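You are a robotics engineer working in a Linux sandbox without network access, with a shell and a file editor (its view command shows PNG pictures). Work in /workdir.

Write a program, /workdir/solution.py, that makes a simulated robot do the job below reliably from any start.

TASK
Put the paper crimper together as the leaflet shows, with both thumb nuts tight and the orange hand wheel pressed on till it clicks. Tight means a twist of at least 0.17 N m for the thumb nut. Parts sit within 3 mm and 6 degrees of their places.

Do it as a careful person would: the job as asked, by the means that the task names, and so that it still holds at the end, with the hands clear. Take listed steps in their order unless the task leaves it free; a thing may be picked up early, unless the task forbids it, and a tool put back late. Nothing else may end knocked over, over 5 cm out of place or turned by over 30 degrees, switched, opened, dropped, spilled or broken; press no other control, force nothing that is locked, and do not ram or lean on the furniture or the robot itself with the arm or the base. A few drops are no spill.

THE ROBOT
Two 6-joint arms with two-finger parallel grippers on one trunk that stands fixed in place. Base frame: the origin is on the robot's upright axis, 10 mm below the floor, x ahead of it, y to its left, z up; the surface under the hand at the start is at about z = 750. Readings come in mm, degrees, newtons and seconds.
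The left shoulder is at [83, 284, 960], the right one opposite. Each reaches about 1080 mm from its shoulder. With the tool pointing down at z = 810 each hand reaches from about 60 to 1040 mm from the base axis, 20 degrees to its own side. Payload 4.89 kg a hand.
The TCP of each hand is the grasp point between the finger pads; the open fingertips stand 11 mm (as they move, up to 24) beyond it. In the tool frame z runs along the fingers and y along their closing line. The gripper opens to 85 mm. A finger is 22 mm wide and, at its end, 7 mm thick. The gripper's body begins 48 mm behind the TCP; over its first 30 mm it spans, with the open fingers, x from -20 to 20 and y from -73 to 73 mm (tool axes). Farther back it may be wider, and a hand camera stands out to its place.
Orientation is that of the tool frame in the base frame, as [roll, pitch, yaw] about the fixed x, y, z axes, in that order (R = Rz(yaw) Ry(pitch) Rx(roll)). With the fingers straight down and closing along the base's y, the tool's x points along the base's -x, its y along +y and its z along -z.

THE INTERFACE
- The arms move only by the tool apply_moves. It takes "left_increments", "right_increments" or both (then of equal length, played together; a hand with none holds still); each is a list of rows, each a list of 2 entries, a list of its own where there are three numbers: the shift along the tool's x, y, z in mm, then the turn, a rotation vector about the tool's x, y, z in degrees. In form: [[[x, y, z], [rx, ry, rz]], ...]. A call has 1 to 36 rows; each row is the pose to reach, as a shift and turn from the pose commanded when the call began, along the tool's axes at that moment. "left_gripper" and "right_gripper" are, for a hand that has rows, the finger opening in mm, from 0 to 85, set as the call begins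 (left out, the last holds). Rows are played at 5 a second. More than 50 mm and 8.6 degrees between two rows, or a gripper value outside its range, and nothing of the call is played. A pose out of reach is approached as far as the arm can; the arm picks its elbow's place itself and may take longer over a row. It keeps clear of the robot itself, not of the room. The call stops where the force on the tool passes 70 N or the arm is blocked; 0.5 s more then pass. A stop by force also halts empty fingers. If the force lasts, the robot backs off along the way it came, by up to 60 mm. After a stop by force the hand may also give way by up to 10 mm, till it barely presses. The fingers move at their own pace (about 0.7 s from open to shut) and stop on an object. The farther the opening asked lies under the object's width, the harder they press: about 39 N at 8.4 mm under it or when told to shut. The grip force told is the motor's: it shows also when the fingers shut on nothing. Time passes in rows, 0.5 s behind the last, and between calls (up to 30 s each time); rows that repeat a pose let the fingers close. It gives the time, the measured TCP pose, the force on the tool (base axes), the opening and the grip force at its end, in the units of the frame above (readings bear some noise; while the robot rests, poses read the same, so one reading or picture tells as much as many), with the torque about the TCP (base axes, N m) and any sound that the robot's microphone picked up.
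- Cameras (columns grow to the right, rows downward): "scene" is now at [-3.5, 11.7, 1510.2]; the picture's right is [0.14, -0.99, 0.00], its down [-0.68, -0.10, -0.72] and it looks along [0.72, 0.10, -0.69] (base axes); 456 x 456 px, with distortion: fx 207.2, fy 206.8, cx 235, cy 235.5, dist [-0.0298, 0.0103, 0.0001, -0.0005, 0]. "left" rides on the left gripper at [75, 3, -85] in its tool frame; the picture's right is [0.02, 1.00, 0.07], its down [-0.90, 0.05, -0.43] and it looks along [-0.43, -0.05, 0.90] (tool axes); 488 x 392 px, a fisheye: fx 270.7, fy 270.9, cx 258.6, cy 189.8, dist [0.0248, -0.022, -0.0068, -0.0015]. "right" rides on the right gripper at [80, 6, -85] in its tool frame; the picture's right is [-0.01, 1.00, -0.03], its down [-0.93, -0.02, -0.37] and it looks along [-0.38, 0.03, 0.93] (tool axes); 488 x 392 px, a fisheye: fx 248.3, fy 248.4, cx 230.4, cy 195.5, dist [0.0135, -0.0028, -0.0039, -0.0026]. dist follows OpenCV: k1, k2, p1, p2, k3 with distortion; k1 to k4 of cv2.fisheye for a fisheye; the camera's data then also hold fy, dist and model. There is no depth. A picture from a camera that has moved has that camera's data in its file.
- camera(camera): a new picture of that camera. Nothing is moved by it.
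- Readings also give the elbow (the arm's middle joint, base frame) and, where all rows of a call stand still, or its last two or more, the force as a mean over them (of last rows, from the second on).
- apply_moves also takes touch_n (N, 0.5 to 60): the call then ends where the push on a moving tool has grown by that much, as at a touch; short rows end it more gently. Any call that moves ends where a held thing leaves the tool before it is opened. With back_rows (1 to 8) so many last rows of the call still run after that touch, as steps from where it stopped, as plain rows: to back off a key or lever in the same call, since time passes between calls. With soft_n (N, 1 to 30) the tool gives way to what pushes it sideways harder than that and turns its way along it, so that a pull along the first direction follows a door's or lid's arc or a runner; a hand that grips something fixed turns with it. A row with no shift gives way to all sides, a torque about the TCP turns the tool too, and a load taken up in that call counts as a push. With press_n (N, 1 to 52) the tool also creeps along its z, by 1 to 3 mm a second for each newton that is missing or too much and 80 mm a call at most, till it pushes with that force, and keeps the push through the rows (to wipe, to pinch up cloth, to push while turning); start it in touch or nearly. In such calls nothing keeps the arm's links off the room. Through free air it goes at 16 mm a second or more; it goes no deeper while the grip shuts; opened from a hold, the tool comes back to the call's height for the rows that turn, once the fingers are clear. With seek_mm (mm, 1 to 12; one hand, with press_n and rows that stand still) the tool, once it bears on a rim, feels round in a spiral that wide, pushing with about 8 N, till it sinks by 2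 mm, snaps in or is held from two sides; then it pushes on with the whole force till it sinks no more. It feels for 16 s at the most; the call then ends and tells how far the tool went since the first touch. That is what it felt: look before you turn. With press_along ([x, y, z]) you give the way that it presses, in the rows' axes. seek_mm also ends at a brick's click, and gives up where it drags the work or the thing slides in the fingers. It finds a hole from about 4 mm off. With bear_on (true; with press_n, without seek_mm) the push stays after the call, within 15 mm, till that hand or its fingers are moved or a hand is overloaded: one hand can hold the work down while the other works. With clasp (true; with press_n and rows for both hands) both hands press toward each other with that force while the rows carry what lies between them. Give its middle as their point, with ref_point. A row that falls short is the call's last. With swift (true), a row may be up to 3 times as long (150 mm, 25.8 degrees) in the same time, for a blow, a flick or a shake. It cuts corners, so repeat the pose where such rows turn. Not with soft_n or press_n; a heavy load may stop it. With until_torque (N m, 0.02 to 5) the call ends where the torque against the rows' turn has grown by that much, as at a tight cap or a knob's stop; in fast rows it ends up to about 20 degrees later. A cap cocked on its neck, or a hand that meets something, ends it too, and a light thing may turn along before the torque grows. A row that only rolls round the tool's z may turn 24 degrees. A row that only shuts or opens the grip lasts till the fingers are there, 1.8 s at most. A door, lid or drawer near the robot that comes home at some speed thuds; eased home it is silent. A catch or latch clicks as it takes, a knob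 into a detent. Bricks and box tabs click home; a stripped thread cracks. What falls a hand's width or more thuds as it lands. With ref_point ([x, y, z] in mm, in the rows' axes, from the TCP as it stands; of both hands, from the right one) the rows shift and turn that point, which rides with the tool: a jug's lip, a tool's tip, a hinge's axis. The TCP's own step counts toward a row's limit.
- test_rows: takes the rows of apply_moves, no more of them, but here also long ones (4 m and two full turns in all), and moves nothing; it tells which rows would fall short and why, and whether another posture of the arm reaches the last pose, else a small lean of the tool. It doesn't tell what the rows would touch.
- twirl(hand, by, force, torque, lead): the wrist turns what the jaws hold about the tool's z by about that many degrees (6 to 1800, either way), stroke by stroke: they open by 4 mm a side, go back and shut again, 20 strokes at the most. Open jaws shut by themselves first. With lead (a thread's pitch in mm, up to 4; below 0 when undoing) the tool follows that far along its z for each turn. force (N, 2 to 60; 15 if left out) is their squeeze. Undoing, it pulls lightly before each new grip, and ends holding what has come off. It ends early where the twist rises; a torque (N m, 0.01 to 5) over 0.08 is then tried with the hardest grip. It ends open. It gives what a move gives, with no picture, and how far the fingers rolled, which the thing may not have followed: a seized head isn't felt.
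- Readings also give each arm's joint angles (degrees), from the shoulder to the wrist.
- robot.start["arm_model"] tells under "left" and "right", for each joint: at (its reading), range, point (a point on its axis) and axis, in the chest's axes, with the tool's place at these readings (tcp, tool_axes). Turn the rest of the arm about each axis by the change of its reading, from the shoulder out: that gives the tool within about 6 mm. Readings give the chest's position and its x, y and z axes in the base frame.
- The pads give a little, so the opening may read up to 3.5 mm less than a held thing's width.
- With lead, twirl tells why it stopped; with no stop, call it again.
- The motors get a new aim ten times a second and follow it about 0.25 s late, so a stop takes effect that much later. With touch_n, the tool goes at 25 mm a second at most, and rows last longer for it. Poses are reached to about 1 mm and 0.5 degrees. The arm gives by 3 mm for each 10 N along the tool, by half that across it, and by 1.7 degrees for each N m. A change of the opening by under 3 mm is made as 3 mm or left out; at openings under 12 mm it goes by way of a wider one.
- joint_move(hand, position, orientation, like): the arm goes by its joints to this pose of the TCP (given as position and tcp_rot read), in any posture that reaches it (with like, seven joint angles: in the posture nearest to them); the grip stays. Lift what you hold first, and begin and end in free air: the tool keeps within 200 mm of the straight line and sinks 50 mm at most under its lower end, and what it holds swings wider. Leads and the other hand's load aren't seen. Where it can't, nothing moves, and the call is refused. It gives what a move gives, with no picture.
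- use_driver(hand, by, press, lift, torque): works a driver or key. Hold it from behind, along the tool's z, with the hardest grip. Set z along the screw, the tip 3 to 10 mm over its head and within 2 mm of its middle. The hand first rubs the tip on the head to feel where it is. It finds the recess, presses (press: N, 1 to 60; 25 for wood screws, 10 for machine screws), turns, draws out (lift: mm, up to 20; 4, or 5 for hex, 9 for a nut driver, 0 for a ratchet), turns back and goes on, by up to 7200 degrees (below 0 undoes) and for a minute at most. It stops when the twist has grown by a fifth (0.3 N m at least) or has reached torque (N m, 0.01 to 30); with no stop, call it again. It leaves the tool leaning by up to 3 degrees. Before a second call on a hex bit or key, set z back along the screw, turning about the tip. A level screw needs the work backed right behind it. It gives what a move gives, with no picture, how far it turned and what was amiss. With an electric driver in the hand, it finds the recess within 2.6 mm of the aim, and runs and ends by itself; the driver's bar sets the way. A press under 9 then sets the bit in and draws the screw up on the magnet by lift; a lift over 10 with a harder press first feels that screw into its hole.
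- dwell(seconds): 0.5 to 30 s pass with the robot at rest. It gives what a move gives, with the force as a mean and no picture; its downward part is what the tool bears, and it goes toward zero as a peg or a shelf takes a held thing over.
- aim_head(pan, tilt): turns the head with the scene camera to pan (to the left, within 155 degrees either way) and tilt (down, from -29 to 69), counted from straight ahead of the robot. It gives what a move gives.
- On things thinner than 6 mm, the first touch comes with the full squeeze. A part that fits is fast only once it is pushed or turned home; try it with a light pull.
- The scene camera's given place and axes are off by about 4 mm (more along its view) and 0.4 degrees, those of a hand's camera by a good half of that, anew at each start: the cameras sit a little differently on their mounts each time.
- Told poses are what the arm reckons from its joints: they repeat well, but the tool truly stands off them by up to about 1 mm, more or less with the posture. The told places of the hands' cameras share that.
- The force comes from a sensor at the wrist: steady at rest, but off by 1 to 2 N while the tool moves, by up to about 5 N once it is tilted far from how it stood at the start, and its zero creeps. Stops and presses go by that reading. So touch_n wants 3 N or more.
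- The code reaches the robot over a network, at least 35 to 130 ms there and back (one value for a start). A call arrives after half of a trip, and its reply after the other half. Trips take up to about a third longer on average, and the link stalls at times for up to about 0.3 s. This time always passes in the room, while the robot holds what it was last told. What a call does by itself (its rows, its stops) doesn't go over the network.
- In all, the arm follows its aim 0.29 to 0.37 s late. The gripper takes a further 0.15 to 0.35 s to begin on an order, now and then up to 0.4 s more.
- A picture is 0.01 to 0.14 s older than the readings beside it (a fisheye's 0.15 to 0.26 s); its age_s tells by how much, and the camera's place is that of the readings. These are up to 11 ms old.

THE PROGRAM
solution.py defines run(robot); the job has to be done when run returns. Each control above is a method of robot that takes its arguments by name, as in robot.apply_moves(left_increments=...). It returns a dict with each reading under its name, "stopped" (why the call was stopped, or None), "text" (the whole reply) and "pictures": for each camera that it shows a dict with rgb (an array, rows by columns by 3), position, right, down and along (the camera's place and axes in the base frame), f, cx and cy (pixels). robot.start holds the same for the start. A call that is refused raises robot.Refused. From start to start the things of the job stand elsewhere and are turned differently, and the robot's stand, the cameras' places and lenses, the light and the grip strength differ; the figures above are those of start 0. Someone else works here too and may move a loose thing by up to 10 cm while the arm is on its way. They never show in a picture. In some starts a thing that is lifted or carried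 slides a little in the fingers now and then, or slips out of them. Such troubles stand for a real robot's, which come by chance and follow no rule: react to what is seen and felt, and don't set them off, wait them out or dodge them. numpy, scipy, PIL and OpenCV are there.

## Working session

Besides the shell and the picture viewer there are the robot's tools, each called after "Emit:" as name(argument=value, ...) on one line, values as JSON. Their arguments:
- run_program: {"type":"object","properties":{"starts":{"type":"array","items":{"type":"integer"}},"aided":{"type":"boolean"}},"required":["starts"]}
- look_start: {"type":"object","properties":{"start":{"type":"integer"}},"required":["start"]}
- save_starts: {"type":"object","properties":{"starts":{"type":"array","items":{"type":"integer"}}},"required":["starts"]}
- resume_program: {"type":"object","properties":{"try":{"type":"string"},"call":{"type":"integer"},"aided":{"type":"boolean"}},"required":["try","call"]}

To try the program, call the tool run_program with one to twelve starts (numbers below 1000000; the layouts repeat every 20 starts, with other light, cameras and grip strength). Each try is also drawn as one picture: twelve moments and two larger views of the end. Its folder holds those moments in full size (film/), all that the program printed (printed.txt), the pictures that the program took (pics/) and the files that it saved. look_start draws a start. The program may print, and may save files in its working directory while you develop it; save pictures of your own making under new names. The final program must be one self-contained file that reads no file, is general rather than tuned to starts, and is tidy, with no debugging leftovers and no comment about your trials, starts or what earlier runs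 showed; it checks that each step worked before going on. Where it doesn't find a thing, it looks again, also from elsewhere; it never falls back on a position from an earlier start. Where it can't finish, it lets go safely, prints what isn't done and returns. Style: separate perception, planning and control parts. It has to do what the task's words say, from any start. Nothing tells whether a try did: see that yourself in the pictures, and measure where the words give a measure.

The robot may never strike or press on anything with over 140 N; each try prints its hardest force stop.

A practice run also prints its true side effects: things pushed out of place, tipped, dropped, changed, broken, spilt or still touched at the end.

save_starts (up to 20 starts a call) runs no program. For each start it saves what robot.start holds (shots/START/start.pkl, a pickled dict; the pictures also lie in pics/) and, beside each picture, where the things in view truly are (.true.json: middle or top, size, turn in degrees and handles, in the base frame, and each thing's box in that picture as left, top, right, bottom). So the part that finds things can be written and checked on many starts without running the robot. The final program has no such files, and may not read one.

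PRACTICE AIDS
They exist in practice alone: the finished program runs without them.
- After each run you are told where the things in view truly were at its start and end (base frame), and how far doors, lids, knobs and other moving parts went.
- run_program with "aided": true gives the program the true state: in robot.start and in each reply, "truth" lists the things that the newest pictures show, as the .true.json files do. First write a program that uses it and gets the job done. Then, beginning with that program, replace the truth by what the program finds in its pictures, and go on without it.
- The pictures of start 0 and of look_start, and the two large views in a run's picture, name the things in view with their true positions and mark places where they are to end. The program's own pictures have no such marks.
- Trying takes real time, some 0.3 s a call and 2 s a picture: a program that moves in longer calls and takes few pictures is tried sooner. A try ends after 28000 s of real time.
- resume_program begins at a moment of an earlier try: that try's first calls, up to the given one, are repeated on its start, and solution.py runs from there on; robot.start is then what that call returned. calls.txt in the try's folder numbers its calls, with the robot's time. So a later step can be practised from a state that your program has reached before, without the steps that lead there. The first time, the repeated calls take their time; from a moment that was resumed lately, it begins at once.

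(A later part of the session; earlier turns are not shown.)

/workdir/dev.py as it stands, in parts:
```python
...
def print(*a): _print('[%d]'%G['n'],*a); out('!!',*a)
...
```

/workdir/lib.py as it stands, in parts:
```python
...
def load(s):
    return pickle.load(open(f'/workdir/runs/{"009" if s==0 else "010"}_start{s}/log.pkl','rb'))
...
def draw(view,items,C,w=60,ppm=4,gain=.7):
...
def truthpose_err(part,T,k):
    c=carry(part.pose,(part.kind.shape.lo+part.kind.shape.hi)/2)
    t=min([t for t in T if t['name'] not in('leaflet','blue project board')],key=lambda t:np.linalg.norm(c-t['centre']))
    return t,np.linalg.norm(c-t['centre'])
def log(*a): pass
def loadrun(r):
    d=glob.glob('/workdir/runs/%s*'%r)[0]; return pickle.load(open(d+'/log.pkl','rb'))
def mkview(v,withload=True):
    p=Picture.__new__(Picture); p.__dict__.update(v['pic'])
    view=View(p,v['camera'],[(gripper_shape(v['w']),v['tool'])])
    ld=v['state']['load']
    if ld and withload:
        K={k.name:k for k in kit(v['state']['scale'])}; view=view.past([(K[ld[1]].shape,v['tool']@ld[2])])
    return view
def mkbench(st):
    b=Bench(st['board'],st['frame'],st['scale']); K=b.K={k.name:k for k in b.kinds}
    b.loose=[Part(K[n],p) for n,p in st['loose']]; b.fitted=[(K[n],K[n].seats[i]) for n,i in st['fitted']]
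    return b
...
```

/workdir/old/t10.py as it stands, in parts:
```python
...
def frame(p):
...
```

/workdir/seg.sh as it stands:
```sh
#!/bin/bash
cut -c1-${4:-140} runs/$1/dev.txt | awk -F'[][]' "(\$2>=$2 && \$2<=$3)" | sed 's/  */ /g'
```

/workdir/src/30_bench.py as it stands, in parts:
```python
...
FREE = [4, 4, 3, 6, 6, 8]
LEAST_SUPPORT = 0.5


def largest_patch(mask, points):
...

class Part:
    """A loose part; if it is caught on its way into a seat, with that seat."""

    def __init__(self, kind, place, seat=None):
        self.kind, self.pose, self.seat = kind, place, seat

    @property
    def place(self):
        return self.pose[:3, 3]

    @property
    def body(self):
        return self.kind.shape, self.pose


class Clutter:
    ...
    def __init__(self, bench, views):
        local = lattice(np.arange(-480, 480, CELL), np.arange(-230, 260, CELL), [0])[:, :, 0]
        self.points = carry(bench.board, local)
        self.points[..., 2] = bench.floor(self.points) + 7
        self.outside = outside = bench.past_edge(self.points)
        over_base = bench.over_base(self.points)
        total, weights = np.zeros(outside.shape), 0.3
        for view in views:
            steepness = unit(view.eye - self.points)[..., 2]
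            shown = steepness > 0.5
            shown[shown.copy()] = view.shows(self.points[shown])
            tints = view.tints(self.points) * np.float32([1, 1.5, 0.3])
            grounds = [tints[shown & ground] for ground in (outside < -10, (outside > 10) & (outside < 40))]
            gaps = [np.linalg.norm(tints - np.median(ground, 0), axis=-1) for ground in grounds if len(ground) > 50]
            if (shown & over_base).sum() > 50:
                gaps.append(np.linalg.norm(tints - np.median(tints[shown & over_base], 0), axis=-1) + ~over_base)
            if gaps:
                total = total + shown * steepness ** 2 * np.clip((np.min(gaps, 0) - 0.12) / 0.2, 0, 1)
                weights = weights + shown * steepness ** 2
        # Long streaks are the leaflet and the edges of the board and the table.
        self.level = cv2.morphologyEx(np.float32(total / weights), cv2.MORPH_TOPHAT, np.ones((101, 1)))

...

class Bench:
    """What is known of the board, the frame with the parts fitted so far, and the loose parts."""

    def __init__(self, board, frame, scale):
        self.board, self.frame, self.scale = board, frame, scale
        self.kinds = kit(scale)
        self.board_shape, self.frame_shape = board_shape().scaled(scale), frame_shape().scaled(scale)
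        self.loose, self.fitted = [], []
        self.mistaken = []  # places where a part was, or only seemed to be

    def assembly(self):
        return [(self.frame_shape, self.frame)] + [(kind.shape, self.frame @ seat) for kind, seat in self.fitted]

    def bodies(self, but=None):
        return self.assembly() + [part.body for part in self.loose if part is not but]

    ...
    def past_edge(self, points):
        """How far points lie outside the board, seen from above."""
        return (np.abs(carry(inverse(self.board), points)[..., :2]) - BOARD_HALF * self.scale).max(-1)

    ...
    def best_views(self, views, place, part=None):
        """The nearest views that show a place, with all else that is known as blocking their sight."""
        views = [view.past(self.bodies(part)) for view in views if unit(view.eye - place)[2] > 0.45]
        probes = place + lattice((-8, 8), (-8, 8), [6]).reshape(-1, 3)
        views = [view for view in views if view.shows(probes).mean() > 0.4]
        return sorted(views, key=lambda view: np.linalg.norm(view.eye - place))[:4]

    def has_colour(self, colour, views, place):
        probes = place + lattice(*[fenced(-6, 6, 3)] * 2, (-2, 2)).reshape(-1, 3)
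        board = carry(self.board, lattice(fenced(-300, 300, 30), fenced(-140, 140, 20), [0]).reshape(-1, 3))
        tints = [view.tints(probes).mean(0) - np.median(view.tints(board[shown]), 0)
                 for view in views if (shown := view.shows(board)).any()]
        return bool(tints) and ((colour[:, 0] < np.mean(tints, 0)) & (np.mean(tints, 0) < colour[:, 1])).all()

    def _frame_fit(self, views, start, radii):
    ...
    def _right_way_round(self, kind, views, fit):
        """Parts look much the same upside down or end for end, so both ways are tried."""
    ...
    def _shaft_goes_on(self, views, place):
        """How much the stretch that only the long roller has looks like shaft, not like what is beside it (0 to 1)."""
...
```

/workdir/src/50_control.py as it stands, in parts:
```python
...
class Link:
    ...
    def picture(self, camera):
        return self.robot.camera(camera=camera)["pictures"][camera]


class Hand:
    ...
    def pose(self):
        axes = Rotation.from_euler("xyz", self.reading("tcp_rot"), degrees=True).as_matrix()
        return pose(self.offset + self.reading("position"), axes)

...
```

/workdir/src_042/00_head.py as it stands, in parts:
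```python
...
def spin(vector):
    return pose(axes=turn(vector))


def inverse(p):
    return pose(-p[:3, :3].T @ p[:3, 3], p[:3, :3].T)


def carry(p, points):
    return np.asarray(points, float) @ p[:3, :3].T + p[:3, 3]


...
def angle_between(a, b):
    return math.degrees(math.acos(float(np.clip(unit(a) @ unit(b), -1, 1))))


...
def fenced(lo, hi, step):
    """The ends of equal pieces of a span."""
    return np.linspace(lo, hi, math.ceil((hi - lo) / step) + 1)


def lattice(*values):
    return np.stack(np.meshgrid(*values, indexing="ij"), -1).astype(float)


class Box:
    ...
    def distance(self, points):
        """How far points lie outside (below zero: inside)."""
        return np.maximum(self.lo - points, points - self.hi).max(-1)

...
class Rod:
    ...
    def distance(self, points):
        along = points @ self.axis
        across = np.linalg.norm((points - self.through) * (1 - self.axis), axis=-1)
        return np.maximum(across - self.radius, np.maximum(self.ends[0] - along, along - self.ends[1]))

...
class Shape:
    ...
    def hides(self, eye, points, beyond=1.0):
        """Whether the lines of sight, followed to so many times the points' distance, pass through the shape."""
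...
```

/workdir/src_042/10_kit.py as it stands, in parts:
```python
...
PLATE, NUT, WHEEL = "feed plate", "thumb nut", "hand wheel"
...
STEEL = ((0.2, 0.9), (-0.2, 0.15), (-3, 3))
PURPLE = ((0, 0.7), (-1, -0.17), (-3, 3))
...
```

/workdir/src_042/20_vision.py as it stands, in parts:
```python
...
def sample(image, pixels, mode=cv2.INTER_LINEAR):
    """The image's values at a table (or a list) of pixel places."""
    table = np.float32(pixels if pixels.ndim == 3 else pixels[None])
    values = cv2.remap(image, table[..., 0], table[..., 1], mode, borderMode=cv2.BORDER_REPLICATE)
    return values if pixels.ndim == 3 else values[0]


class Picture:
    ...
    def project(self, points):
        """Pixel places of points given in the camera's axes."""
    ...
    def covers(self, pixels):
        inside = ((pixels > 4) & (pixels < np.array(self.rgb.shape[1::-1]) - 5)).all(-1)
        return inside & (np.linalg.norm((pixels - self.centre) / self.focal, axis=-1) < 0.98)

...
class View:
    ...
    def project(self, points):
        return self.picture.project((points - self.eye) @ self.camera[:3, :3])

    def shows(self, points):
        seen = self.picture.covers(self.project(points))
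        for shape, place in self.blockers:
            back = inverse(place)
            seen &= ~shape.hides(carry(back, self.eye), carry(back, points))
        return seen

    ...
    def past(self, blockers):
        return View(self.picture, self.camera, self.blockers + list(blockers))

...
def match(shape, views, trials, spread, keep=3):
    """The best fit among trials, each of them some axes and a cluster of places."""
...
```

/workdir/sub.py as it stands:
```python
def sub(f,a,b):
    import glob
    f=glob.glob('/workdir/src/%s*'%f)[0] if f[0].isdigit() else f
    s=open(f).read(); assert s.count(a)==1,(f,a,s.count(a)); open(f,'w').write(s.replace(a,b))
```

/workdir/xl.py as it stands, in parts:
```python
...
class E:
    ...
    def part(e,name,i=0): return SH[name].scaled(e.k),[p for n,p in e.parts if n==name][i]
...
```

Emit:
run_program(starts=[0,3,9,12,16,18], aided=true)

```text
start 0: the program ran to its end; ended at 1328 s after 530 calls; force stops 0; side effects: none; picture: runs/045_start0/film.png
truly, at the start (base frame, mm): brass bearing middle [504.0, 306.0, 768.0], turned 89.0 degrees; brass bearing middle [450.0, 8.0, 768.0], turned 163.0 degrees; white bearing middle [499.0, 165.0, 773.0], turned -143.0 degrees; white bearing middle [440.0, 115.0, 773.0], turned -56.0 degrees; black bearing middle [467.0, 74.0, 769.0], turned -26.0 degrees; black bearing middle [672.0, 114.0, 769.0], turned -48.0 degrees; long roller middle [595.0, 271.0, 776.0], turned 4.0 degrees; short roller middle [661.0, 283.0, 772.0], turned -25.0 degrees; crimper bridge middle [689.0, -156.0, 772.0], turned -84.0 degrees; feed plate middle [596.0, -120.0, 773.0], turned -89.0 degrees; hand wheel middle [489.0, -26.0, 771.0], turned -61.0 degrees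; thumb nut middle [538.0, -70.0, 768.0], turned 70.0 degrees; thumb nut middle [532.0, -145.0, 768.0], turned -26.0 degrees; crimper frame middle [593.0, 60.0, 808.0], turned -86.0 degrees; blue project board middle [569.0, 58.0, 764.0], turned -86.0 degrees; leaflet middle [861.0, 76.0, 883.0], turned -81.0 degrees
truly, at the end (base frame, mm): brass bearing middle [604.0, 118.0, 792.0], turned 94.0 degrees; brass bearing middle [613.0, 4.0, 792.0], turned 94.0 degrees; white bearing middle [499.0, 165.0, 773.0], turned -143.0 degrees; white bearing middle [440.0, 115.0, 773.0], turned -56.0 degrees; black bearing middle [466.0, 74.0, 769.0], turned -26.0 degrees; black bearing middle [672.0, 114.0, 769.0], turned -48.0 degrees; long roller middle [609.0, 53.0, 799.0], turned -176.0 degrees; short roller middle [661.0, 285.0, 772.0], turned -33.0 degrees; crimper bridge middle [689.0, -156.0, 772.0], turned -84.0 degrees; feed plate middle [592.0, 59.0, 778.0], turned -81.0 degrees; hand wheel middle [489.0, -26.0, 771.0], turned -61.0 degrees; thumb nut middle [538.0, -75.0, 768.0], turned 70.0 degrees; thumb nut middle [532.0, -145.0, 768.0], turned -26.0 degrees; crimper frame middle [596.0, 60.0, 808.0], turned -86.0 degrees; blue project board middle [569.0, 58.0, 764.0], turned -86.0 degrees
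[71] feed plate: dropped by harness
[140] brass bearing: dropped by harness
[212] brass bearing: dropped by harness
[282] long roller: dropped by harness
[339] long roller: the feed plate is not seen in its seat
[354] feed plate: there is no room to get at the feed plate
[369] feed plate: there is no room to get at the feed plate
[384] feed plate: there is no room to get at the feed plate
[399] feed plate: there is no room to get at the feed plate
[414] feed plate: there is no room to get at the feed plate
[429] feed plate: there is no room to get at the feed plate
[444] feed plate: there is no room to get at the feed plate
[459] feed plate: there is no room to get at the feed plate
[473] feed plate: there is no room to get at the feed plate
[487] feed plate: there is no room to get at the feed plate
[501] feed plate: there is no room to get at the feed plate
[515] feed plate: there is no room to get at the feed plate
[529] feed plate: there is no room to get at the feed plate
[529] Not finished: the feed plate could not be fitted. Still to be fitted: feed plate, white bearing, white bearing, short roller, black bearing, black bearing, bridge, thumb nut, thumb nut, hand wheel.

start 3: the program ran to its end; ended at 1283 s after 613 calls; force stops 0; side effects: none; picture: runs/045_start3/film.png
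truly, at the start (base frame, mm): brass bearing middle [506.0, 146.0, 763.0], turned -69.0 degrees; brass bearing middle [406.0, -49.0, 763.0], turned 159.0 degrees; white bearing middle [669.0, 4.0, 768.0], turned -128.0 degrees; white bearing middle [465.0, -109.0, 768.0], turned 88.0 degrees; black bearing middle [647.0, -170.0, 764.0], turned -143.0 degrees; black bearing middle [389.0, 103.0, 760.0], turned 112.0 degrees; long roller middle [595.0, 104.0, 772.0], turned -3.0 degrees; short roller middle [663.0, 109.0, 768.0], turned -150.0 degrees; crimper bridge middle [618.0, -325.0, 766.0], turned -132.0 degrees; feed plate middle [549.0, -291.0, 769.0], turned -96.0 degrees; hand wheel middle [409.0, -201.0, 766.0], turned -172.0 degrees; thumb nut middle [472.0, -299.0, 763.0], turned -46.0 degrees; thumb nut middle [461.0, -376.0, 763.0], turned 4.0 degrees; crimper frame middle [568.0, -109.0, 805.0], turned -93.0 degrees; blue project board middle [543.0, -108.0, 759.0], turned -93.0 degrees; leaflet middle [854.0, -104.0, 878.0], turned -105.0 degrees
truly, at the end (base frame, mm): brass bearing middle [584.0, -52.0, 788.0], turned -91.0 degrees; brass bearing middle [579.0, -167.0, 788.0], turned -93.0 degrees; white bearing middle [669.0, 4.0, 768.0], turned -128.0 degrees; white bearing middle [465.0, -109.0, 768.0], turned 88.0 degrees; black bearing middle [647.0, -170.0, 764.0], turned -143.0 degrees; black bearing middle [388.0, 103.0, 760.0], turned 112.0 degrees; long roller middle [587.0, -4.0, 785.0], turned -120.0 degrees; short roller middle [663.0, 109.0, 768.0], turned -150.0 degrees; crimper bridge middle [618.0, -325.0, 766.0], turned -132.0 degrees; feed plate middle [536.0, -108.0, 806.0], turned -92.0 degrees; hand wheel middle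 [409.0, -201.0, 766.0], turned -172.0 degrees; thumb nut middle [472.0, -299.0, 763.0], turned -46.0 degrees; thumb nut middle [461.0, -376.0, 763.0], turned 4.0 degrees; crimper frame middle [568.0, -109.0, 805.0], turned -93.0 degrees; blue project board middle [543.0, -108.0, 759.0], turned -93.0 degrees
[71] feed plate: dropped by harness
[115] feed plate: the right hand was stopped: stopped in row 8 (right hand): the held thing left the tool; the commanded pose is now the measured one
[117] feed plate: the feed plate has left the fingers
[180] brass bearing: the left hand was stopped: stopped in row 9 (left hand): the held thing left the tool; the commanded pose is now the measured one
[213] brass bearing: it has slid in the fingers
[273] brass bearing: dropped by harness
[341] long roller: dropped by harness
[360] long roller: there is no room to get at the long roller
[405] long roller: there is no room to get at the long roller
[435] long roller: there is no room to get at the long roller
[494] long roller: none is to be seen
[553] long roller: none is to be seen
[612] long roller: none is to be seen
[612] Not finished: the long roller could not be fitted. Still to be fitted: long roller, white bearing, white bearing, short roller, black bearing, black bearing, bridge, thumb nut, thumb nut, hand wheel.

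start 9: the program ran to its end; ended at 862 s after 422 calls; force stops 0; side effects: none; picture: runs/045_start9/film.png
truly, at the start (base frame, mm): brass bearing middle [459.0, 100.0, 764.0], turned 52.0 degrees; brass bearing middle [505.0, 210.0, 764.0], turned -58.0 degrees; white bearing middle [540.0, -106.0, 769.0], turned -178.0 degrees; white bearing middle [421.0, 150.0, 769.0], turned 44.0 degrees; black bearing middle [473.0, 296.0, 765.0], turned 102.0 degrees; black bearing middle [354.0, 46.0, 754.0], turned 20.0 degrees; long roller middle [575.0, 234.0, 772.0], turned 1.0 degrees; short roller middle [643.0, 243.0, 772.0], turned -179.0 degrees; crimper bridge middle [648.0, -223.0, 768.0], turned 118.0 degrees; feed plate middle [559.0, -185.0, 769.0], turned 84.0 degrees; hand wheel middle [477.0, -258.0, 767.0], turned 60.0 degrees; thumb nut middle [477.0, -19.0, 764.0], turned 167.0 degrees; thumb nut middle [451.0, -127.0, 764.0], turned -122.0 degrees; leaflet middle [831.0, -59.0, 878.0], turned -93.0 degrees; crimper frame middle [561.0, 16.0, 805.0], turned -89.0 degrees; blue project board middle [536.0, 16.0, 759.0], turned -89.0 degrees
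truly, at the end (base frame, mm): brass bearing middle [574.0, 75.0, 789.0], turned 91.0 degrees; brass bearing middle [711.0, 12.0, 752.0], turned -132.0 degrees; white bearing middle [541.0, -105.0, 769.0], turned -178.0 degrees; white bearing middle [421.0, 150.0, 769.0], turned 44.0 degrees; black bearing middle [473.0, 296.0, 765.0], turned 102.0 degrees; black bearing middle [354.0, 46.0, 754.0], turned 20.0 degrees; long roller middle [575.0, 234.0, 772.0], turned 1.0 degrees; short roller middle [643.0, 243.0, 772.0], turned -179.0 degrees; crimper bridge middle [648.0, -223.0, 768.0], turned 118.0 degrees; feed plate middle [529.0, 16.0, 807.0], turned 91.0 degrees; hand wheel middle [477.0, -258.0, 767.0], turned 60.0 degrees; thumb nut middle [477.0, -19.0, 764.0], turned 167.0 degrees; thumb nut middle [451.0, -127.0, 764.0], turned -122.0 degrees; crimper frame middle [561.0, 16.0, 805.0], turned -89.0 degrees; blue project board middle [536.0, 16.0, 759.0], turned -89.0 degrees
[84] feed plate: dropped by harness
[153] brass bearing: dropped by harness
[221] brass bearing: dropped by harness
[323] brass bearing: there is no room to get at the brass bearing
[337] brass bearing: there is no room to get at the brass bearing
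[351] brass bearing: there is no room to get at the brass bearing
[365] brass bearing: there is no room to get at the brass bearing
[379] brass bearing: there is no room to get at the brass bearing
[393] brass bearing: there is no room to get at the brass bearing
[407] brass bearing: there is no room to get at the brass bearing
[421] brass bearing: there is no room to get at the brass bearing
[421] Not finished: the brass bearing could not be fitted. Still to be fitted: brass bearing, long roller, white bearing, white bearing, short roller, black bearing, black bearing, bridge, thumb nut, thumb nut, hand wheel.

start 12: the program ran to its end; ended at 1083 s after 554 calls; force stops 0; side effects: none; picture: runs/045_start12/film.png
truly, at the start (base frame, mm): brass bearing middle [512.0, 317.0, 755.0], turned 28.0 degrees; brass bearing middle [686.0, 46.0, 755.0], turned 143.0 degrees; white bearing middle [560.0, 247.0, 760.0], turned -68.0 degrees; white bearing middle [511.0, 56.0, 760.0], turned -75.0 degrees; black bearing middle [604.0, -90.0, 756.0], turned 123.0 degrees; black bearing middle [431.0, -66.0, 756.0], turned -123.0 degrees; long roller middle [609.0, 245.0, 764.0], turned 3.0 degrees; short roller middle [677.0, 257.0, 764.0], turned -177.0 degrees; crimper bridge middle [710.0, -188.0, 759.0], turned 121.0 degrees; feed plate middle [594.0, -162.0, 761.0], turned 67.0 degrees; hand wheel middle [694.0, -66.0, 758.0], turned 12.0 degrees; thumb nut middle [553.0, 127.0, 755.0], turned -97.0 degrees; thumb nut middle [457.0, -231.0, 755.0], turned -112.0 degrees; crimper frame middle [604.0, 28.0, 797.0], turned -87.0 degrees; blue project board middle [579.0, 27.0, 751.0], turned -87.0 degrees; leaflet middle [879.0, -22.0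, 869.0], turned -85.0 degrees
truly, at the end (base frame, mm): brass bearing middle [621.0, -29.0, 781.0], turned -87.0 degrees; brass bearing middle [615.0, 87.0, 781.0], turned 93.0 degrees; white bearing middle [560.0, 247.0, 760.0], turned -68.0 degrees; white bearing middle [511.0, 56.0, 760.0], turned -75.0 degrees; black bearing middle [604.0, -90.0, 756.0], turned 123.0 degrees; black bearing middle [431.0, -66.0, 756.0], turned -123.0 degrees; long roller middle [612.0, 107.0, 810.0], turned 13.0 degrees; short roller middle [677.0, 257.0, 764.0], turned -177.0 degrees; crimper bridge middle [710.0, -188.0, 759.0], turned 121.0 degrees; feed plate middle [572.0, 26.0, 799.0], turned 93.0 degrees; hand wheel middle [694.0, -66.0, 758.0], turned 12.0 degrees; thumb nut middle [553.0, 127.0, 755.0], turned -97.0 degrees; thumb nut middle [457.0, -231.0, 755.0], turned -112.0 degrees; crimper frame middle [604.0, 28.0, 797.0], turned -87.0 degrees; blue project board middle [579.0, 27.0, 751.0], turned -87.0 degrees
[72] feed plate: dropped by harness
[127] feed plate: it is not where it was
[196] brass bearing: dropped by harness
[281] brass bearing: dropped by harness
[372] long roller: dropped by harness
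[435] long roller: none is to be seen
[494] long roller: none is to be seen
[553] long roller: none is to be seen
[553] Not finished: the long roller could not be fitted. Still to be fitted: long roller, white bearing, white bearing, short roller, black bearing, black bearing, bridge, thumb nut, thumb nut, hand wheel.

start 16: the program ran to its end; ended at 1177 s after 603 calls; force stops 0; side effects: none; picture: runs/045_start16/film.png
truly, at the start (base frame, mm): brass bearing middle [577.0, 189.0, 750.0], turned -31.0 degrees; brass bearing middle [549.0, 25.0, 750.0], turned -100.0 degrees; white bearing middle [499.0, 114.0, 755.0], turned -64.0 degrees; white bearing middle [590.0, 50.0, 755.0], turned 0.0 degrees; black bearing middle [483.0, -1.0, 751.0], turned 11.0 degrees; black bearing middle [463.0, -46.0, 747.0], turned -60.0 degrees; long roller middle [661.0, 126.0, 758.0], turned 1.0 degrees; short roller middle [736.0, 129.0, 754.0], turned -41.0 degrees; crimper bridge middle [731.0, -304.0, 754.0], turned -87.0 degrees; feed plate middle [650.0, -257.0, 755.0], turned -104.0 degrees; hand wheel middle [524.0, -368.0, 753.0], turned -134.0 degrees; thumb nut middle [510.0, -107.0, 750.0], turned 79.0 degrees; thumb nut middle [492.0, -276.0, 750.0], turned 124.0 degrees; crimper frame middle [648.0, -84.0, 790.0], turned -89.0 degrees; blue project board middle [623.0, -84.0, 746.0], turned -89.0 degrees; leaflet middle [925.0, -96.0, 865.0], turned -92.0 degrees
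truly, at the end (base frame, mm): brass bearing middle [662.0, -141.0, 774.0], turned -88.0 degrees; brass bearing middle [659.0, -27.0, 774.0], turned -89.0 degrees; white bearing middle [499.0, 115.0, 755.0], turned -64.0 degrees; white bearing middle [590.0, 50.0, 755.0], turned 0.0 degrees; black bearing middle [483.0, -1.0, 751.0], turned 11.0 degrees; black bearing middle [462.0, -46.0, 747.0], turned -60.0 degrees; long roller middle [657.0, -67.0, 789.0], turned 24.0 degrees; short roller middle [736.0, 129.0, 754.0], turned -41.0 degrees; crimper bridge middle [731.0, -304.0, 754.0], turned -87.0 degrees; feed plate middle [617.0, -85.0, 792.0], turned -89.0 degrees; hand wheel middle [524.0, -368.0, 753.0], turned -134.0 degrees; thumb nut middle [510.0, -107.0, 750.0], turned 79.0 degrees; thumb nut middle [492.0, -276.0, 750.0], turned 124.0 degrees; crimper frame middle [647.0, -84.0, 790.0], turned -89.0 degrees; blue project board middle [623.0, -84.0, 746.0], turned -89.0 degrees
[72] feed plate: dropped by harness
[141] brass bearing: dropped by harness
[212] brass bearing: dropped by harness
[240] brass bearing: it is not between the fingers
[325] long roller: dropped by harness
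[374] long roller: there is no room to get at the long roller
[404] long roller: there is no room to get at the long roller
[464] long roller: there is no room to get at the long roller
[523] long roller: none is to be seen
[542] long roller: it is not where it was
[602] long roller: none is to be seen
[602] Not finished: the long roller could not be fitted. Still to be fitted: long roller, white bearing, white bearing, short roller, black bearing, black bearing, bridge, thumb nut, thumb nut, hand wheel.

start 18: the program ran to its end; ended at 1271 s after 741 calls; force stops 0; side effects: none; picture: runs/045_start18/film.png
truly, at the start (base frame, mm): brass bearing middle [431.0, 104.0, 751.0], turned -160.0 degrees; brass bearing middle [465.0, 167.0, 751.0], turned 96.0 degrees; white bearing middle [375.0, 156.0, 756.0], turned -11.0 degrees; white bearing middle [488.0, -101.0, 756.0], turned 99.0 degrees; black bearing middle [448.0, 323.0, 752.0], turned -34.0 degrees; black bearing middle [379.0, 90.0, 752.0], turned -85.0 degrees; long roller middle [540.0, 283.0, 755.0], turned 42.0 degrees; short roller middle [604.0, 297.0, 759.0], turned -174.0 degrees; crimper bridge middle [647.0, -149.0, 755.0], turned -58.0 degrees; feed plate middle [547.0, -108.0, 756.0], turned 80.0 degrees; hand wheel middle [529.0, -204.0, 754.0], turned 135.0 degrees; thumb nut middle [387.0, 29.0, 751.0], turned -133.0 degrees; thumb nut middle [452.0, -20.0, 751.0], turned 57.0 degrees; leaflet middle [827.0, 96.0, 866.0], turned -77.0 degrees; crimper frame middle [545.0, 76.0, 791.0], turned -84.0 degrees; blue project board middle [521.0, 73.0, 747.0], turned -84.0 degrees
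truly, at the end (base frame, mm): brass bearing middle [563.0, 21.0, 775.0], turned 96.0 degrees; brass bearing middle [552.0, 133.0, 775.0], turned -84.0 degrees; white bearing middle [552.0, 133.0, 793.0], turned 96.0 degrees; white bearing middle [564.0, 21.0, 793.0], turned 96.0 degrees; black bearing middle [448.0, 323.0, 752.0], turned -34.0 degrees; black bearing middle [379.0, 90.0, 752.0], turned -85.0 degrees; long roller middle [558.0, 70.0, 781.0], turned -174.0 degrees; short roller middle [735.0, -1.0, 744.0], turned 4.0 degrees; crimper bridge middle [647.0, -149.0, 755.0], turned -58.0 degrees; feed plate middle [515.0, 72.0, 792.0], turned -84.0 degrees; hand wheel middle [529.0, -204.0, 754.0], turned 135.0 degrees; thumb nut middle [387.0, 29.0, 751.0], turned -133.0 degrees; thumb nut middle [452.0, -20.0, 751.0], turned 57.0 degrees; crimper frame middle [545.0, 76.0, 791.0], turned -84.0 degrees; blue project board middle [521.0, 73.0, 747.0], turned -84.0 degrees
[72] feed plate: dropped by harness
[131] brass bearing: it is not between the fingers
[168] brass bearing: dropped by harness
[238] brass bearing: dropped by harness
[325] long roller: dropped by harness
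[398] white bearing: dropped by harness
[469] white bearing: dropped by harness
[539] short roller: dropped by harness
[558] short roller: there is no room to get at the short roller
[572] short roller: there is no room to get at the short roller
[586] short roller: there is no room to get at the short roller
[600] short roller: there is no room to get at the short roller
[614] short roller: there is no room to get at the short roller
[628] short roller: there is no room to get at the short roller
[642] short roller: there is no room to get at the short roller
[656] short roller: there is no room to get at the short roller
[670] short roller: there is no room to get at the short roller
[684] short roller: there is no room to get at the short roller
[698] short roller: there is no room to get at the short roller
[712] short roller: there is no room to get at the short roller
[726] short roller: there is no room to get at the short roller
[740] short roller: there is no room to get at the short roller
[740] Not finished: the short roller could not be fitted. Still to be fitted: short roller, black bearing, black bearing, bridge, thumb nut, thumb nut, hand wheel.
```

```bash
cd /workdir && cat > t60.py <<'E'
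from lib import *
ims=[]
for r,n,name in zip(sys.argv[1::3],sys.argv[2::3],sys.argv[3::3]):
    D=loadrun(r); vs=[v for v in D['views'] if int(n)<v['n']<int(n)+60]
    st=vs[0]['state']; known=[p[:3,3] for _,p in st['loose']]+[p[:3,3] for _,p in mkbench(st).assembly()[1:]]
    best=None
    for v in vs:
        for t in v['truth']:
            if name in t['name'] and min(np.linalg.norm(q-t['centre']) for q in known)>9:
                view=mkview(v); a=angle_between(view.camera[:3,2],t['centre']-view.eye)
                if best is None or (a<best[0]-5 and t['centre']==best[2]['centre']): best=a,view,t
    print(r,best[2]['name'],carry(inverse(st['frame']),best[2]['centre']),best[2]['yaw'],best[2]['tilt'])
    ims.append(draw(best[1],[],np.array(best[2]['centre']),w=(220,200),ppm=1.6))
while len(ims)%3: ims.append(0*ims[0])
cv2.imwrite('o.png',np.vstack([np.hstack(ims[i:i+3]) for i in range(0,len(ims),3)])[...,::-1])
E
python t60.py 045_start0 282 'long roller' 045_start3 341 'long roller' 045_start9 300 brass 045_start12 372 'long roller' 045_start16 325 'long roller' 045_start18 539 'short roller'; ./seg.sh 045_start9 221 325 130 | grep -v "frame \|ATTEMPT\|at seat\|check\| bed"
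```

```text
045_start0 long roller [-152.31    5.44   10.74] -71.0 90
045_start3 long roller [-104.98   -0.02   28.45] -120.0 70
045_start9 brass bearing [  7.1  135.89  -4.93] -132.0 180
045_start12 long roller [-77.69  -1.17  61.66] 13.0 38
045_start16 long roller [-16.26  -3.2   45.98] 24.0 115
045_start18 short roller [ 96.26 167.98  -0.37] 4.0 90
[221] lies [-58.5 0.2 32.1] 91.0 0
[221] lies [-13.6 -6.9 18.1] -129.0 180
[221] !! brass bearing: dropped by harness
[239] seek brass bearing [567.7 29.8 775. ] 0 sup 0.82 tilt 179
[258] seek brass bearing [602.2 9.9 775. ] 0 sup 0.82 tilt 179
[278] seek brass bearing [632.6 10.5 763.5] 0 sup 0.88 tilt 179
[298] seek brass bearing [671.6 10.9 763.8] 0 sup 0.84 tilt 179
[299] unreachable [666. 16. 783.4] [745.2 107.4 992.9] row 2, 3 (row 2: joint 3 at its end (1 is at the shoulder); s
[301] unreachable [663. 12.6 783.6] [742.3 104. 993.2] row 2, 3 (row 2: joint 3 at its end (1 is at the shoulder); s
[322] seek brass bearing [710.7 11.5 751.9] 0 sup 0.74 tilt 178
[323] !! brass bearing: there is no room to get at the brass bearing
```

View /workdir/o.png

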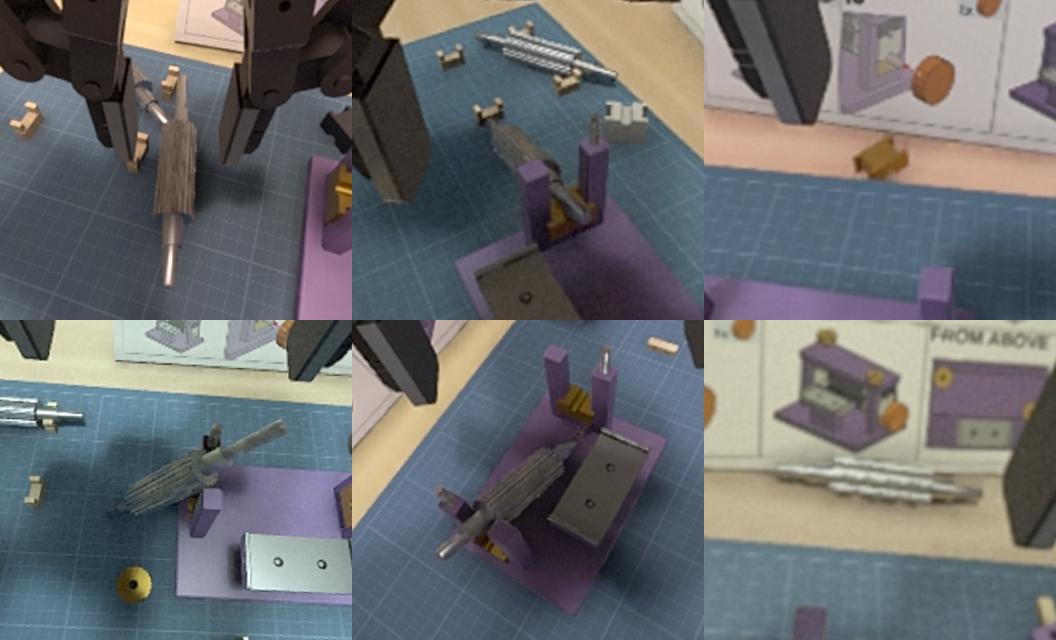

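```bash
cd /workdir && python - <<'E'
from sub import sub
sub('30','''class Bench:
''','''class Hull:
    """A map in space of where all views show a colour, as far as they see past what is known."""

    STEP, CORNER = 4.0, np.array([-400, -200, -12])

    def __init__(self, bench, views, colour):
        self.board = bench.board
        self.cells = self.CORNER + self.STEP * lattice(range(200), range(100), range(32))
        points = carry(bench.board, self.cells)
        alike = [part.body for part in bench.loose if (part.kind.colour == colour).all()]
        alike += [(kind.shape, bench.frame @ seat) for kind, seat in bench.fitted if (kind.colour == colour).all()]
        alike += bench.assembly()[:int((colour == PURPLE).all())]
        votes, voters = np.zeros(points.shape[:3]), np.ones(points.shape[:3])
        for view in views:
            shown = view.picture.covers(view.project(points))
            shown[shown.copy()] = view.past(bench.bodies()).shows(points[shown])
            columns, rows = np.rint(view.project(points[shown])).astype(int).T
            fits = within(colour, view.picture.tints[rows, columns] - bench.board_tint(view))
            telling = np.ones(len(fits), bool)
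            for shape, place in alike:
                back = inverse(place)
                telling[fits] &= ~shape.hides(carry(back, view.eye), carry(back, points[shown][fits]), 3)
            votes[shown] += telling * np.where(fits, 1, -1.5)
            voters[shown] += telling
        self.level = np.maximum(votes / voters, 0) ** 2

    def trials(self, shape, count=500):
        """Ways in which the shape fills the map well, found by jostling it about from many sides."""
        chance = np.random.default_rng(0)
        probes = chance.uniform(shape.lo - 14, shape.hi + 14, (4000, 3))
        probes = np.vstack([probes[shape.distance(probes) < 0][:80], probes[shape.distance(probes) > 7][:80]])
        weights = np.where(shape.distance(probes) < 0, 1, -1)

        def filling(places, turns):
            points = places[:, None] + probes @ turns.as_matrix().transpose(0, 2, 1)
            return weights @ ndimage.map_coordinates(self.level, ((points - self.CORNER) / self.STEP).T, order=1)

        odds = np.maximum(ndimage.gaussian_filter(self.level, 1) - ndimage.gaussian_filter(self.level, 4), 0.01).ravel() ** 6
        places = self.cells.reshape(-1, 3)[chance.choice(len(odds), count, p=odds / odds.sum())]
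        turns, best = Rotation.from_quat(chance.normal(size=(count, 4))), np.zeros(count)
        for size in np.geomspace(8, 0.7, 150):
            new_places = places + chance.normal(0, size, (count, 3))
            new_turns = Rotation.from_rotvec(chance.normal(0, size * (shape.reach > 28) / 40, (count, 3))) * turns
            scores = filling(new_places, new_turns)
            better = scores > best
            places[better], best[better] = new_places[better], scores[better]
            turns = Rotation.from_quat(np.where(better[:, None], new_turns.as_quat(), turns.as_quat()))
        shifts = lattice(*[fenced(-4.5, 4.5, 1.5)] * 3).reshape(-1, 3)
        for i in np.flatnonzero(best >= 0.7 * best.max()):
            yield self.board[:3, :3] @ turns[i].as_matrix(), carry(self.board, places[i] + shifts)


class Bench:
''')
sub('30','''class Part:
''','''def within(colour, tints):
    return ((colour[:, 0] < tints) & (tints < colour[:, 1])).all(-1)


class Part:
''')
sub('30','''    def has_colour(self, colour, views, place):
        probes = place + lattice(*[fenced(-6, 6, 3)] * 2, (-2, 2)).reshape(-1, 3)
        board = carry(self.board, lattice(fenced(-300, 300, 30), fenced(-140, 140, 20), [0]).reshape(-1, 3))
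        tints = [view.tints(probes).mean(0) - np.median(view.tints(board[shown]), 0)
                 for view in views if (shown := view.shows(board)).any()]
        return bool(tints) and ((colour[:, 0] < np.mean(tints, 0)) & (np.mean(tints, 0) < colour[:, 1])).all()
''','''    def board_tint(self, view):
        points = carry(self.board, lattice(fenced(-300, 300, 30), fenced(-140, 140, 20), [0]).reshape(-1, 3))
        shown = view.shows(points)
        return np.median(view.tints(points[shown] if shown.any() else points), 0)

    def has_colour(self, colour, views, place):
        probes = place + lattice(*[fenced(-6, 6, 3)] * 2, (-2, 2)).reshape(-1, 3)
        return within(colour, np.mean([view.tints(probes).mean(0) - self.board_tint(view) for view in views], 0))
''')
E
cat > t61.py <<'E'
exec(open('lib.py').read())
def case(r,n0,n1,name,which=None):
    D=loadrun(r); vs=[v for v in D['views'] if n0<=v['n']<=n1][:7]
    B=mkbench(vs[2]['state']); K=B.K[name]; views=[mkview(v) for v in vs]; t=time.time()
    if which is not None: B.loose.remove(sorted([p for p in B.loose if p.kind is K],key=lambda p:p.place[1]*(2*vs[0]['arm']-1))[0])
    H=Hull(B,views,K.colour); t1=time.time(); T=list(H.trials(K.shape)); t2=time.time()
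    fits=[]; n=len(T)
    while T:
        seed=T[0][1].mean(0); near=[np.linalg.norm(p.mean(0)-seed)<K.shape.reach for _,p in T]
        own=B.best_views(views,seed)
        if len(own)>1: fits.append(B._right_way_round(K,own,match(K.shape,own,[q for q,k in zip(T,near) if k],FREE,10)))
        T=[q for q,k in zip(T,near) if not k]
    fits.sort(key=lambda f:-f.support); f=fits[0]; tr,e=truthpose_err(Part(K,f.pose),[t for v in vs for t in v['truth']],0)
    print(r,name,n,['%.2f'%f.support for f in fits[:4]],tr['name'],'err %.1f'%e,'pitch %.0f tilt %.0f'%(angle_between(f.pose[:3,0],Z),angle_between(f.pose[:3,2],Z)),tr['tilt'],'t %.0f %.0f %.0f'%(t1-t,t2-t1,time.time()-t2),flush=True)
    return B,views,f,vs
if __name__=='__main__':
    if sys.argv[1]=='a':
        R=[case('045_start3',342,400,'long roller'),case('045_start12',373,430,'long roller'),case('045_start16',326,400,'long roller'),case('045_start9',222,260,'brass bearing'),case('045_start0',340,360,PLATE)]
        pickle.dump([(r[3][2]['state'],r[2].pose) for r in R],open('odd.pkl','wb'))
    else:
        for nm in ('white bearing','black bearing',NUT,'short roller'): case('045_start12',197,230,nm,1)
        for nm in (WHEEL,'bridge'): case('045_start12',73,100,nm,1)
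E
(timeout 560 python t61.py a > o1.txt 2>&1 &) ; timeout 560 python t61.py b > o2.txt 2>&1; cat o1.txt o2.txt
```

```text
045_start3 long roller 205 ['0.81', '0.54', '0.46', '0.35'] long roller err 0.4 pitch 70 tilt 153 70 t 24 1 6
045_start12 long roller 211 ['0.75', '0.33', '0.32', '0.31'] long roller err 0.9 pitch 38 tilt 82 38 t 20 1 11
045_start16 long roller 249 ['0.56', '0.00', '0.00'] crimper bridge err 123.0 pitch 89 tilt 122 0 t 20 1 7
045_start9 brass bearing 204 ['0.53', '0.48', '0.46', '0.45'] crimper bridge err 66.7 pitch 131 tilt 102 0 t 23 1 17
045_start0 feed plate 113 ['0.76', '0.57', '0.56', '0.47'] feed plate err 0.8 pitch 90 tilt 1 0 t 14 1 7
045_start12 white bearing 194 ['0.63', '0.43', '0.37', '0.36'] short roller err 34.2 pitch 120 tilt 89 90 t 24 1 12
045_start12 black bearing 411 ['0.88'] black bearing err 1.0 pitch 90 tilt 1 0 t 18 1 5
045_start12 thumb nut 150 ['0.70', '0.70', '0.54', '0.49'] crimper bridge err 44.5 pitch 148 tilt 91 0 t 20 1 5
045_start12 short roller 172 ['0.71', '0.29', '0.28', '0.27'] short roller err 5.5 pitch 90 tilt 123 90 t 24 2 7
045_start12 hand wheel 311 ['0.85', '0.45', '0.44', '0.39'] hand wheel err 0.2 pitch 89 tilt 1 0 t 15 2 15
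045_start12 bridge 96 ['0.81'] crimper bridge err 1.3 pitch 90 tilt 1 0 t 9 1 2
```

```bash
cd /workdir && python - <<'E'
from sub import sub
s=open('src/30_bench.py').read()
a=s.index('        self.cells = self.CORNER'); b=s.index('    def trials(self, shape')
s=s[:a]+'''        self.cells = self.CORNER + self.STEP * lattice(range(200), range(100), range(32))
        points = carry(bench.board, self.cells)
        fits = []
        for view in views:
            tints, (board, table) = view.picture.tints, bench.ground_tints(view)
            mask = within(colour, tints - board) & (np.linalg.norm((tints - table) * TINT_WEIGHTS, axis=-1) > 0.2)
            fits.append(sample(np.uint8(mask), view.project(points).reshape(200, -1, 2)).reshape(points.shape[:3]))
        likely = np.sum(fits, 0) > 1
        points, votes, voters = points[likely], 0, 1
        known = bench.bodies()[int((colour != PURPLE).any()):]
        for view, fit in zip(views, fits):
            far_off = view.eye + 3 * (points - view.eye)
            telling = np.where(fit[likely], view.past(known).shows(far_off), view.past(bench.bodies()).shows(points))
            votes, voters = votes + telling * np.where(fit[likely], 1, -1.5), voters + telling
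        self.level = np.zeros(likely.shape)
        self.level[likely] = np.maximum(votes / voters, 0) ** 2

'''+s[b:]
open('src/30_bench.py','w').write(s)
sub('30','''    def board_tint(self, view):
        points = carry(self.board, lattice(fenced(-300, 300, 30), fenced(-140, 140, 20), [0]).reshape(-1, 3))
        shown = view.shows(points)
        return np.median(view.tints(points[shown] if shown.any() else points), 0)
''','''    def ground_tints(self, view):
        """The board's and the table's usual tint in this view."""
        points = carry(self.board, lattice(fenced(-360, 360, 15), fenced(-195, 195, 15), [0]).reshape(-1, 3))
        tints, shown, outside = view.tints(points), view.shows(points), self.past_edge(points)
        return [np.median(tints[ground & shown if (ground & shown).any() else ground], 0)
                for ground in (outside < -10, outside > 10)]
''')
sub('30','self.board_tint(view) for','self.ground_tints(view)[0] for')
sub('30','LEAST_SUPPORT = 0.5\n','LEAST_SUPPORT = 0.5\nTINT_WEIGHTS = np.float32([1, 1.5, 0.3])\n')
sub('30','* np.float32([1, 1.5, 0.3])','* TINT_WEIGHTS')
E
(timeout 560 python t61.py a > o1.txt 2>&1 &) ; timeout 560 python t61.py b > o2.txt 2>&1; cat o1.txt o2.txt
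python - <<'E'
exec(open('lib.py').read())
D=loadrun('045_start16'); vs=[v for v in D['views'] if 326<=v['n']<=400][:7]
B=mkbench(vs[2]['state']); ims=[]
for v in vs[:4]:
    view=mkview(v); C=carry(B.frame,(-16,-3,46)); a=draw(view,[],C,w=(170,150),ppm=1.8)
    tints,(board,table)=view.picture.tints,B.ground_tints(view); print(table-board,view.tints(C[None])-board)
    m=np.dstack([within(np.array(STEEL),tints-board),np.linalg.norm((tints-table)*TINT_WEIGHTS,axis=-1)>.2,0*tints[...,0]])
    view.picture.rgb=np.uint8(255*m); ims.append(np.vstack([a,draw(view,[],C,w=(170,150),ppm=1.8)]))
cv2.imwrite('o.png',np.hstack(ims)[...,::-1])
E
```

```text
045_start3 long roller 286 ['0.81', '0.54', '0.45', '0.35'] long roller err 0.4 pitch 70 tilt 43 70 t 21 1 7
045_start12 long roller 261 ['0.75', '0.50', '0.45', '0.39'] long roller err 0.9 pitch 38 tilt 75 38 t 28 1 6
045_start16 long roller 302 ['0.55', '0.49', '0.38', '0.00'] crimper bridge err 122.5 pitch 88 tilt 120 0 t 29 1 7
045_start9 brass bearing 472 ['0.83'] brass bearing err 0.4 pitch 91 tilt 179 180 t 4 1 5
045_start12 white bearing 326 ['0.64', '0.58', '0.55', '0.50'] crimper bridge err 128.6 pitch 40 tilt 78 0 t 9 1 14
045_start12 black bearing 417 ['0.88'] black bearing err 0.9 pitch 90 tilt 1 0 t 23 1 7
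045_start12 thumb nut 435 ['0.72'] brass bearing err 5.3 pitch 118 tilt 104 0 t 1 1 4
045_start12 short roller 269 ['0.69', '0.48', '0.47', '0.28'] short roller err 1.3 pitch 90 tilt 37 90 t 29 1 6
045_start12 hand wheel 386 ['0.85'] hand wheel err 0.4 pitch 91 tilt 1 0 t 3 1 6
045_start12 bridge 91 ['0.81', '0.57'] crimper bridge err 1.2 pitch 90 tilt 1 0 t 2 1 3
[0.96 0.12 0.83] [[ 0.62 -0.01 -0.46]]
[0.94 0.11 0.8 ] [[ 0.59 -0.01 -0.63]]
[0.96 0.12 0.83] [[ 0.6  -0.01 -0.49]]
[0.94 0.11 0.81] [[ 0.64  0.   -0.69]]
```

View /workdir/o.png

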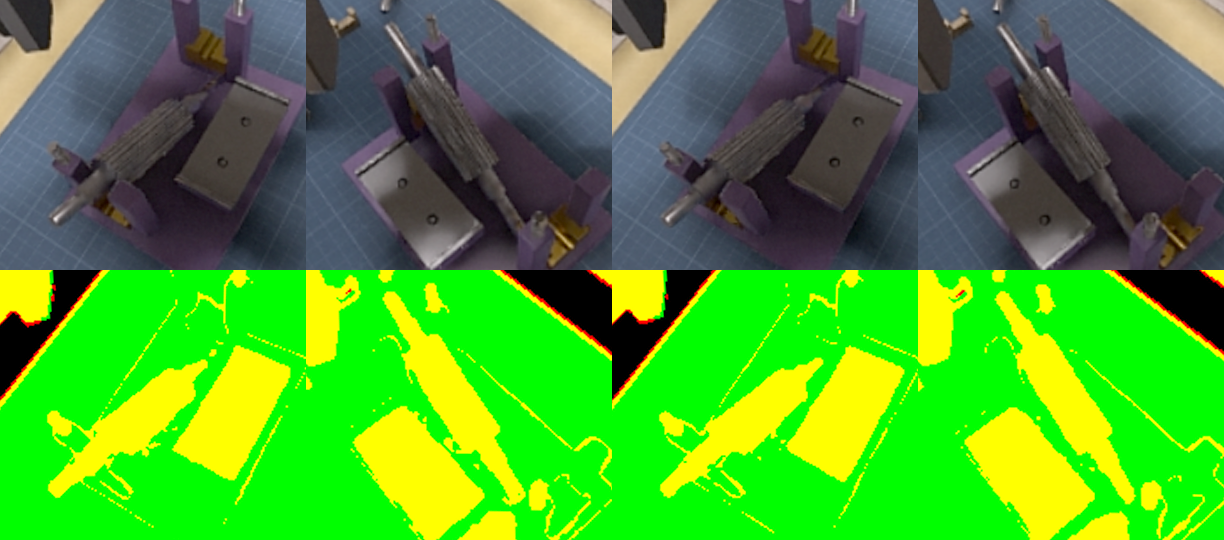

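```bash
cd /workdir && cat > t62.py <<'E'
exec(open('lib.py').read())
for d in sorted(glob.glob('runs/025*')+glob.glob('runs/031*')+glob.glob('runs/04[25]*')):
    D=pickle.load(open(d+'/log.pkl','rb')); V=D['views']; o=[]
    for i,v in enumerate(V[:-1]):
        ld=V[i+1]['state']['load']
        if ld and ld[1]=='long roller' and not v['state']['load']:
            B=mkbench(V[i-1]['state']); p=[p for p in B.loose if p.kind.name=='long roller'][0]
            views=B.best_views([mkview(w) for w in V[i-2:i]],p.place,p); P=V[i+1]['tool']@ld[2]
            o.append('pick %.2f/%.2f'%tuple(B._shaft_goes_on(views,P@spin(e*Z)) for e in (0,180)))
        if len(v['state']['fitted'])==4 and len(V[i-1]['state']['fitted'])==3:
            B=mkbench(V[i+2]['state']); views=[mkview(w).past(B.assembly()[:4]) for w in V[i:i+2]]; P=B.frame@B.K['long roller'].seats[0]
            o.append('seat %.2f/%.2f'%tuple(B._shaft_goes_on(views,P@spin(e*Z)) for e in (0,180)))
    print(d[5:],*o)
E
python t62.py
```

```text
025_start1 pick 0.00/0.00 seat 0.69/0.06
025_start2 pick 0.00/0.00 seat 0.69/0.13
025_start3 pick 0.00/0.00 seat 0.78/0.13
025_start4 pick 0.00/0.00 seat 0.76/0.12
025_start5 pick 0.00/0.00 seat 0.83/0.11
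025_start6 pick 0.00/0.00 seat 0.87/0.06
031_start10 pick 0.89/0.02 seat 0.83/0.04
031_start11 pick 0.82/0.07 seat 0.84/0.11
031_start14 pick 0.87/0.04 pick 0.91/0.03 seat 0.77/0.03
031_start16 pick 0.88/0.02 seat 0.89/0.09
031_start19 pick 0.89/0.02 seat 0.78/0.11
031_start8 pick 0.82/0.02 seat 0.82/0.08
042_start12 pick 0.87/0.04 seat 0.85/0.08
042_start13 pick 0.89/0.04 seat 0.90/0.04
042_start15 pick 0.90/0.03 seat 0.88/0.05
042_start17
042_start18 pick 0.94/0.04 seat 0.88/0.05
042_start7 pick 0.82/0.04 seat 0.82/0.02
045_start0 pick 0.82/0.05 pick 0.89/0.05 seat 0.87/0.05
045_start12 pick 0.89/0.07
045_start16 pick 0.88/0.01
045_start18 pick 0.92/0.04 pick 0.92/0.05 seat 0.86/0.03
045_start3 pick 0.85/0.02
045_start9
```

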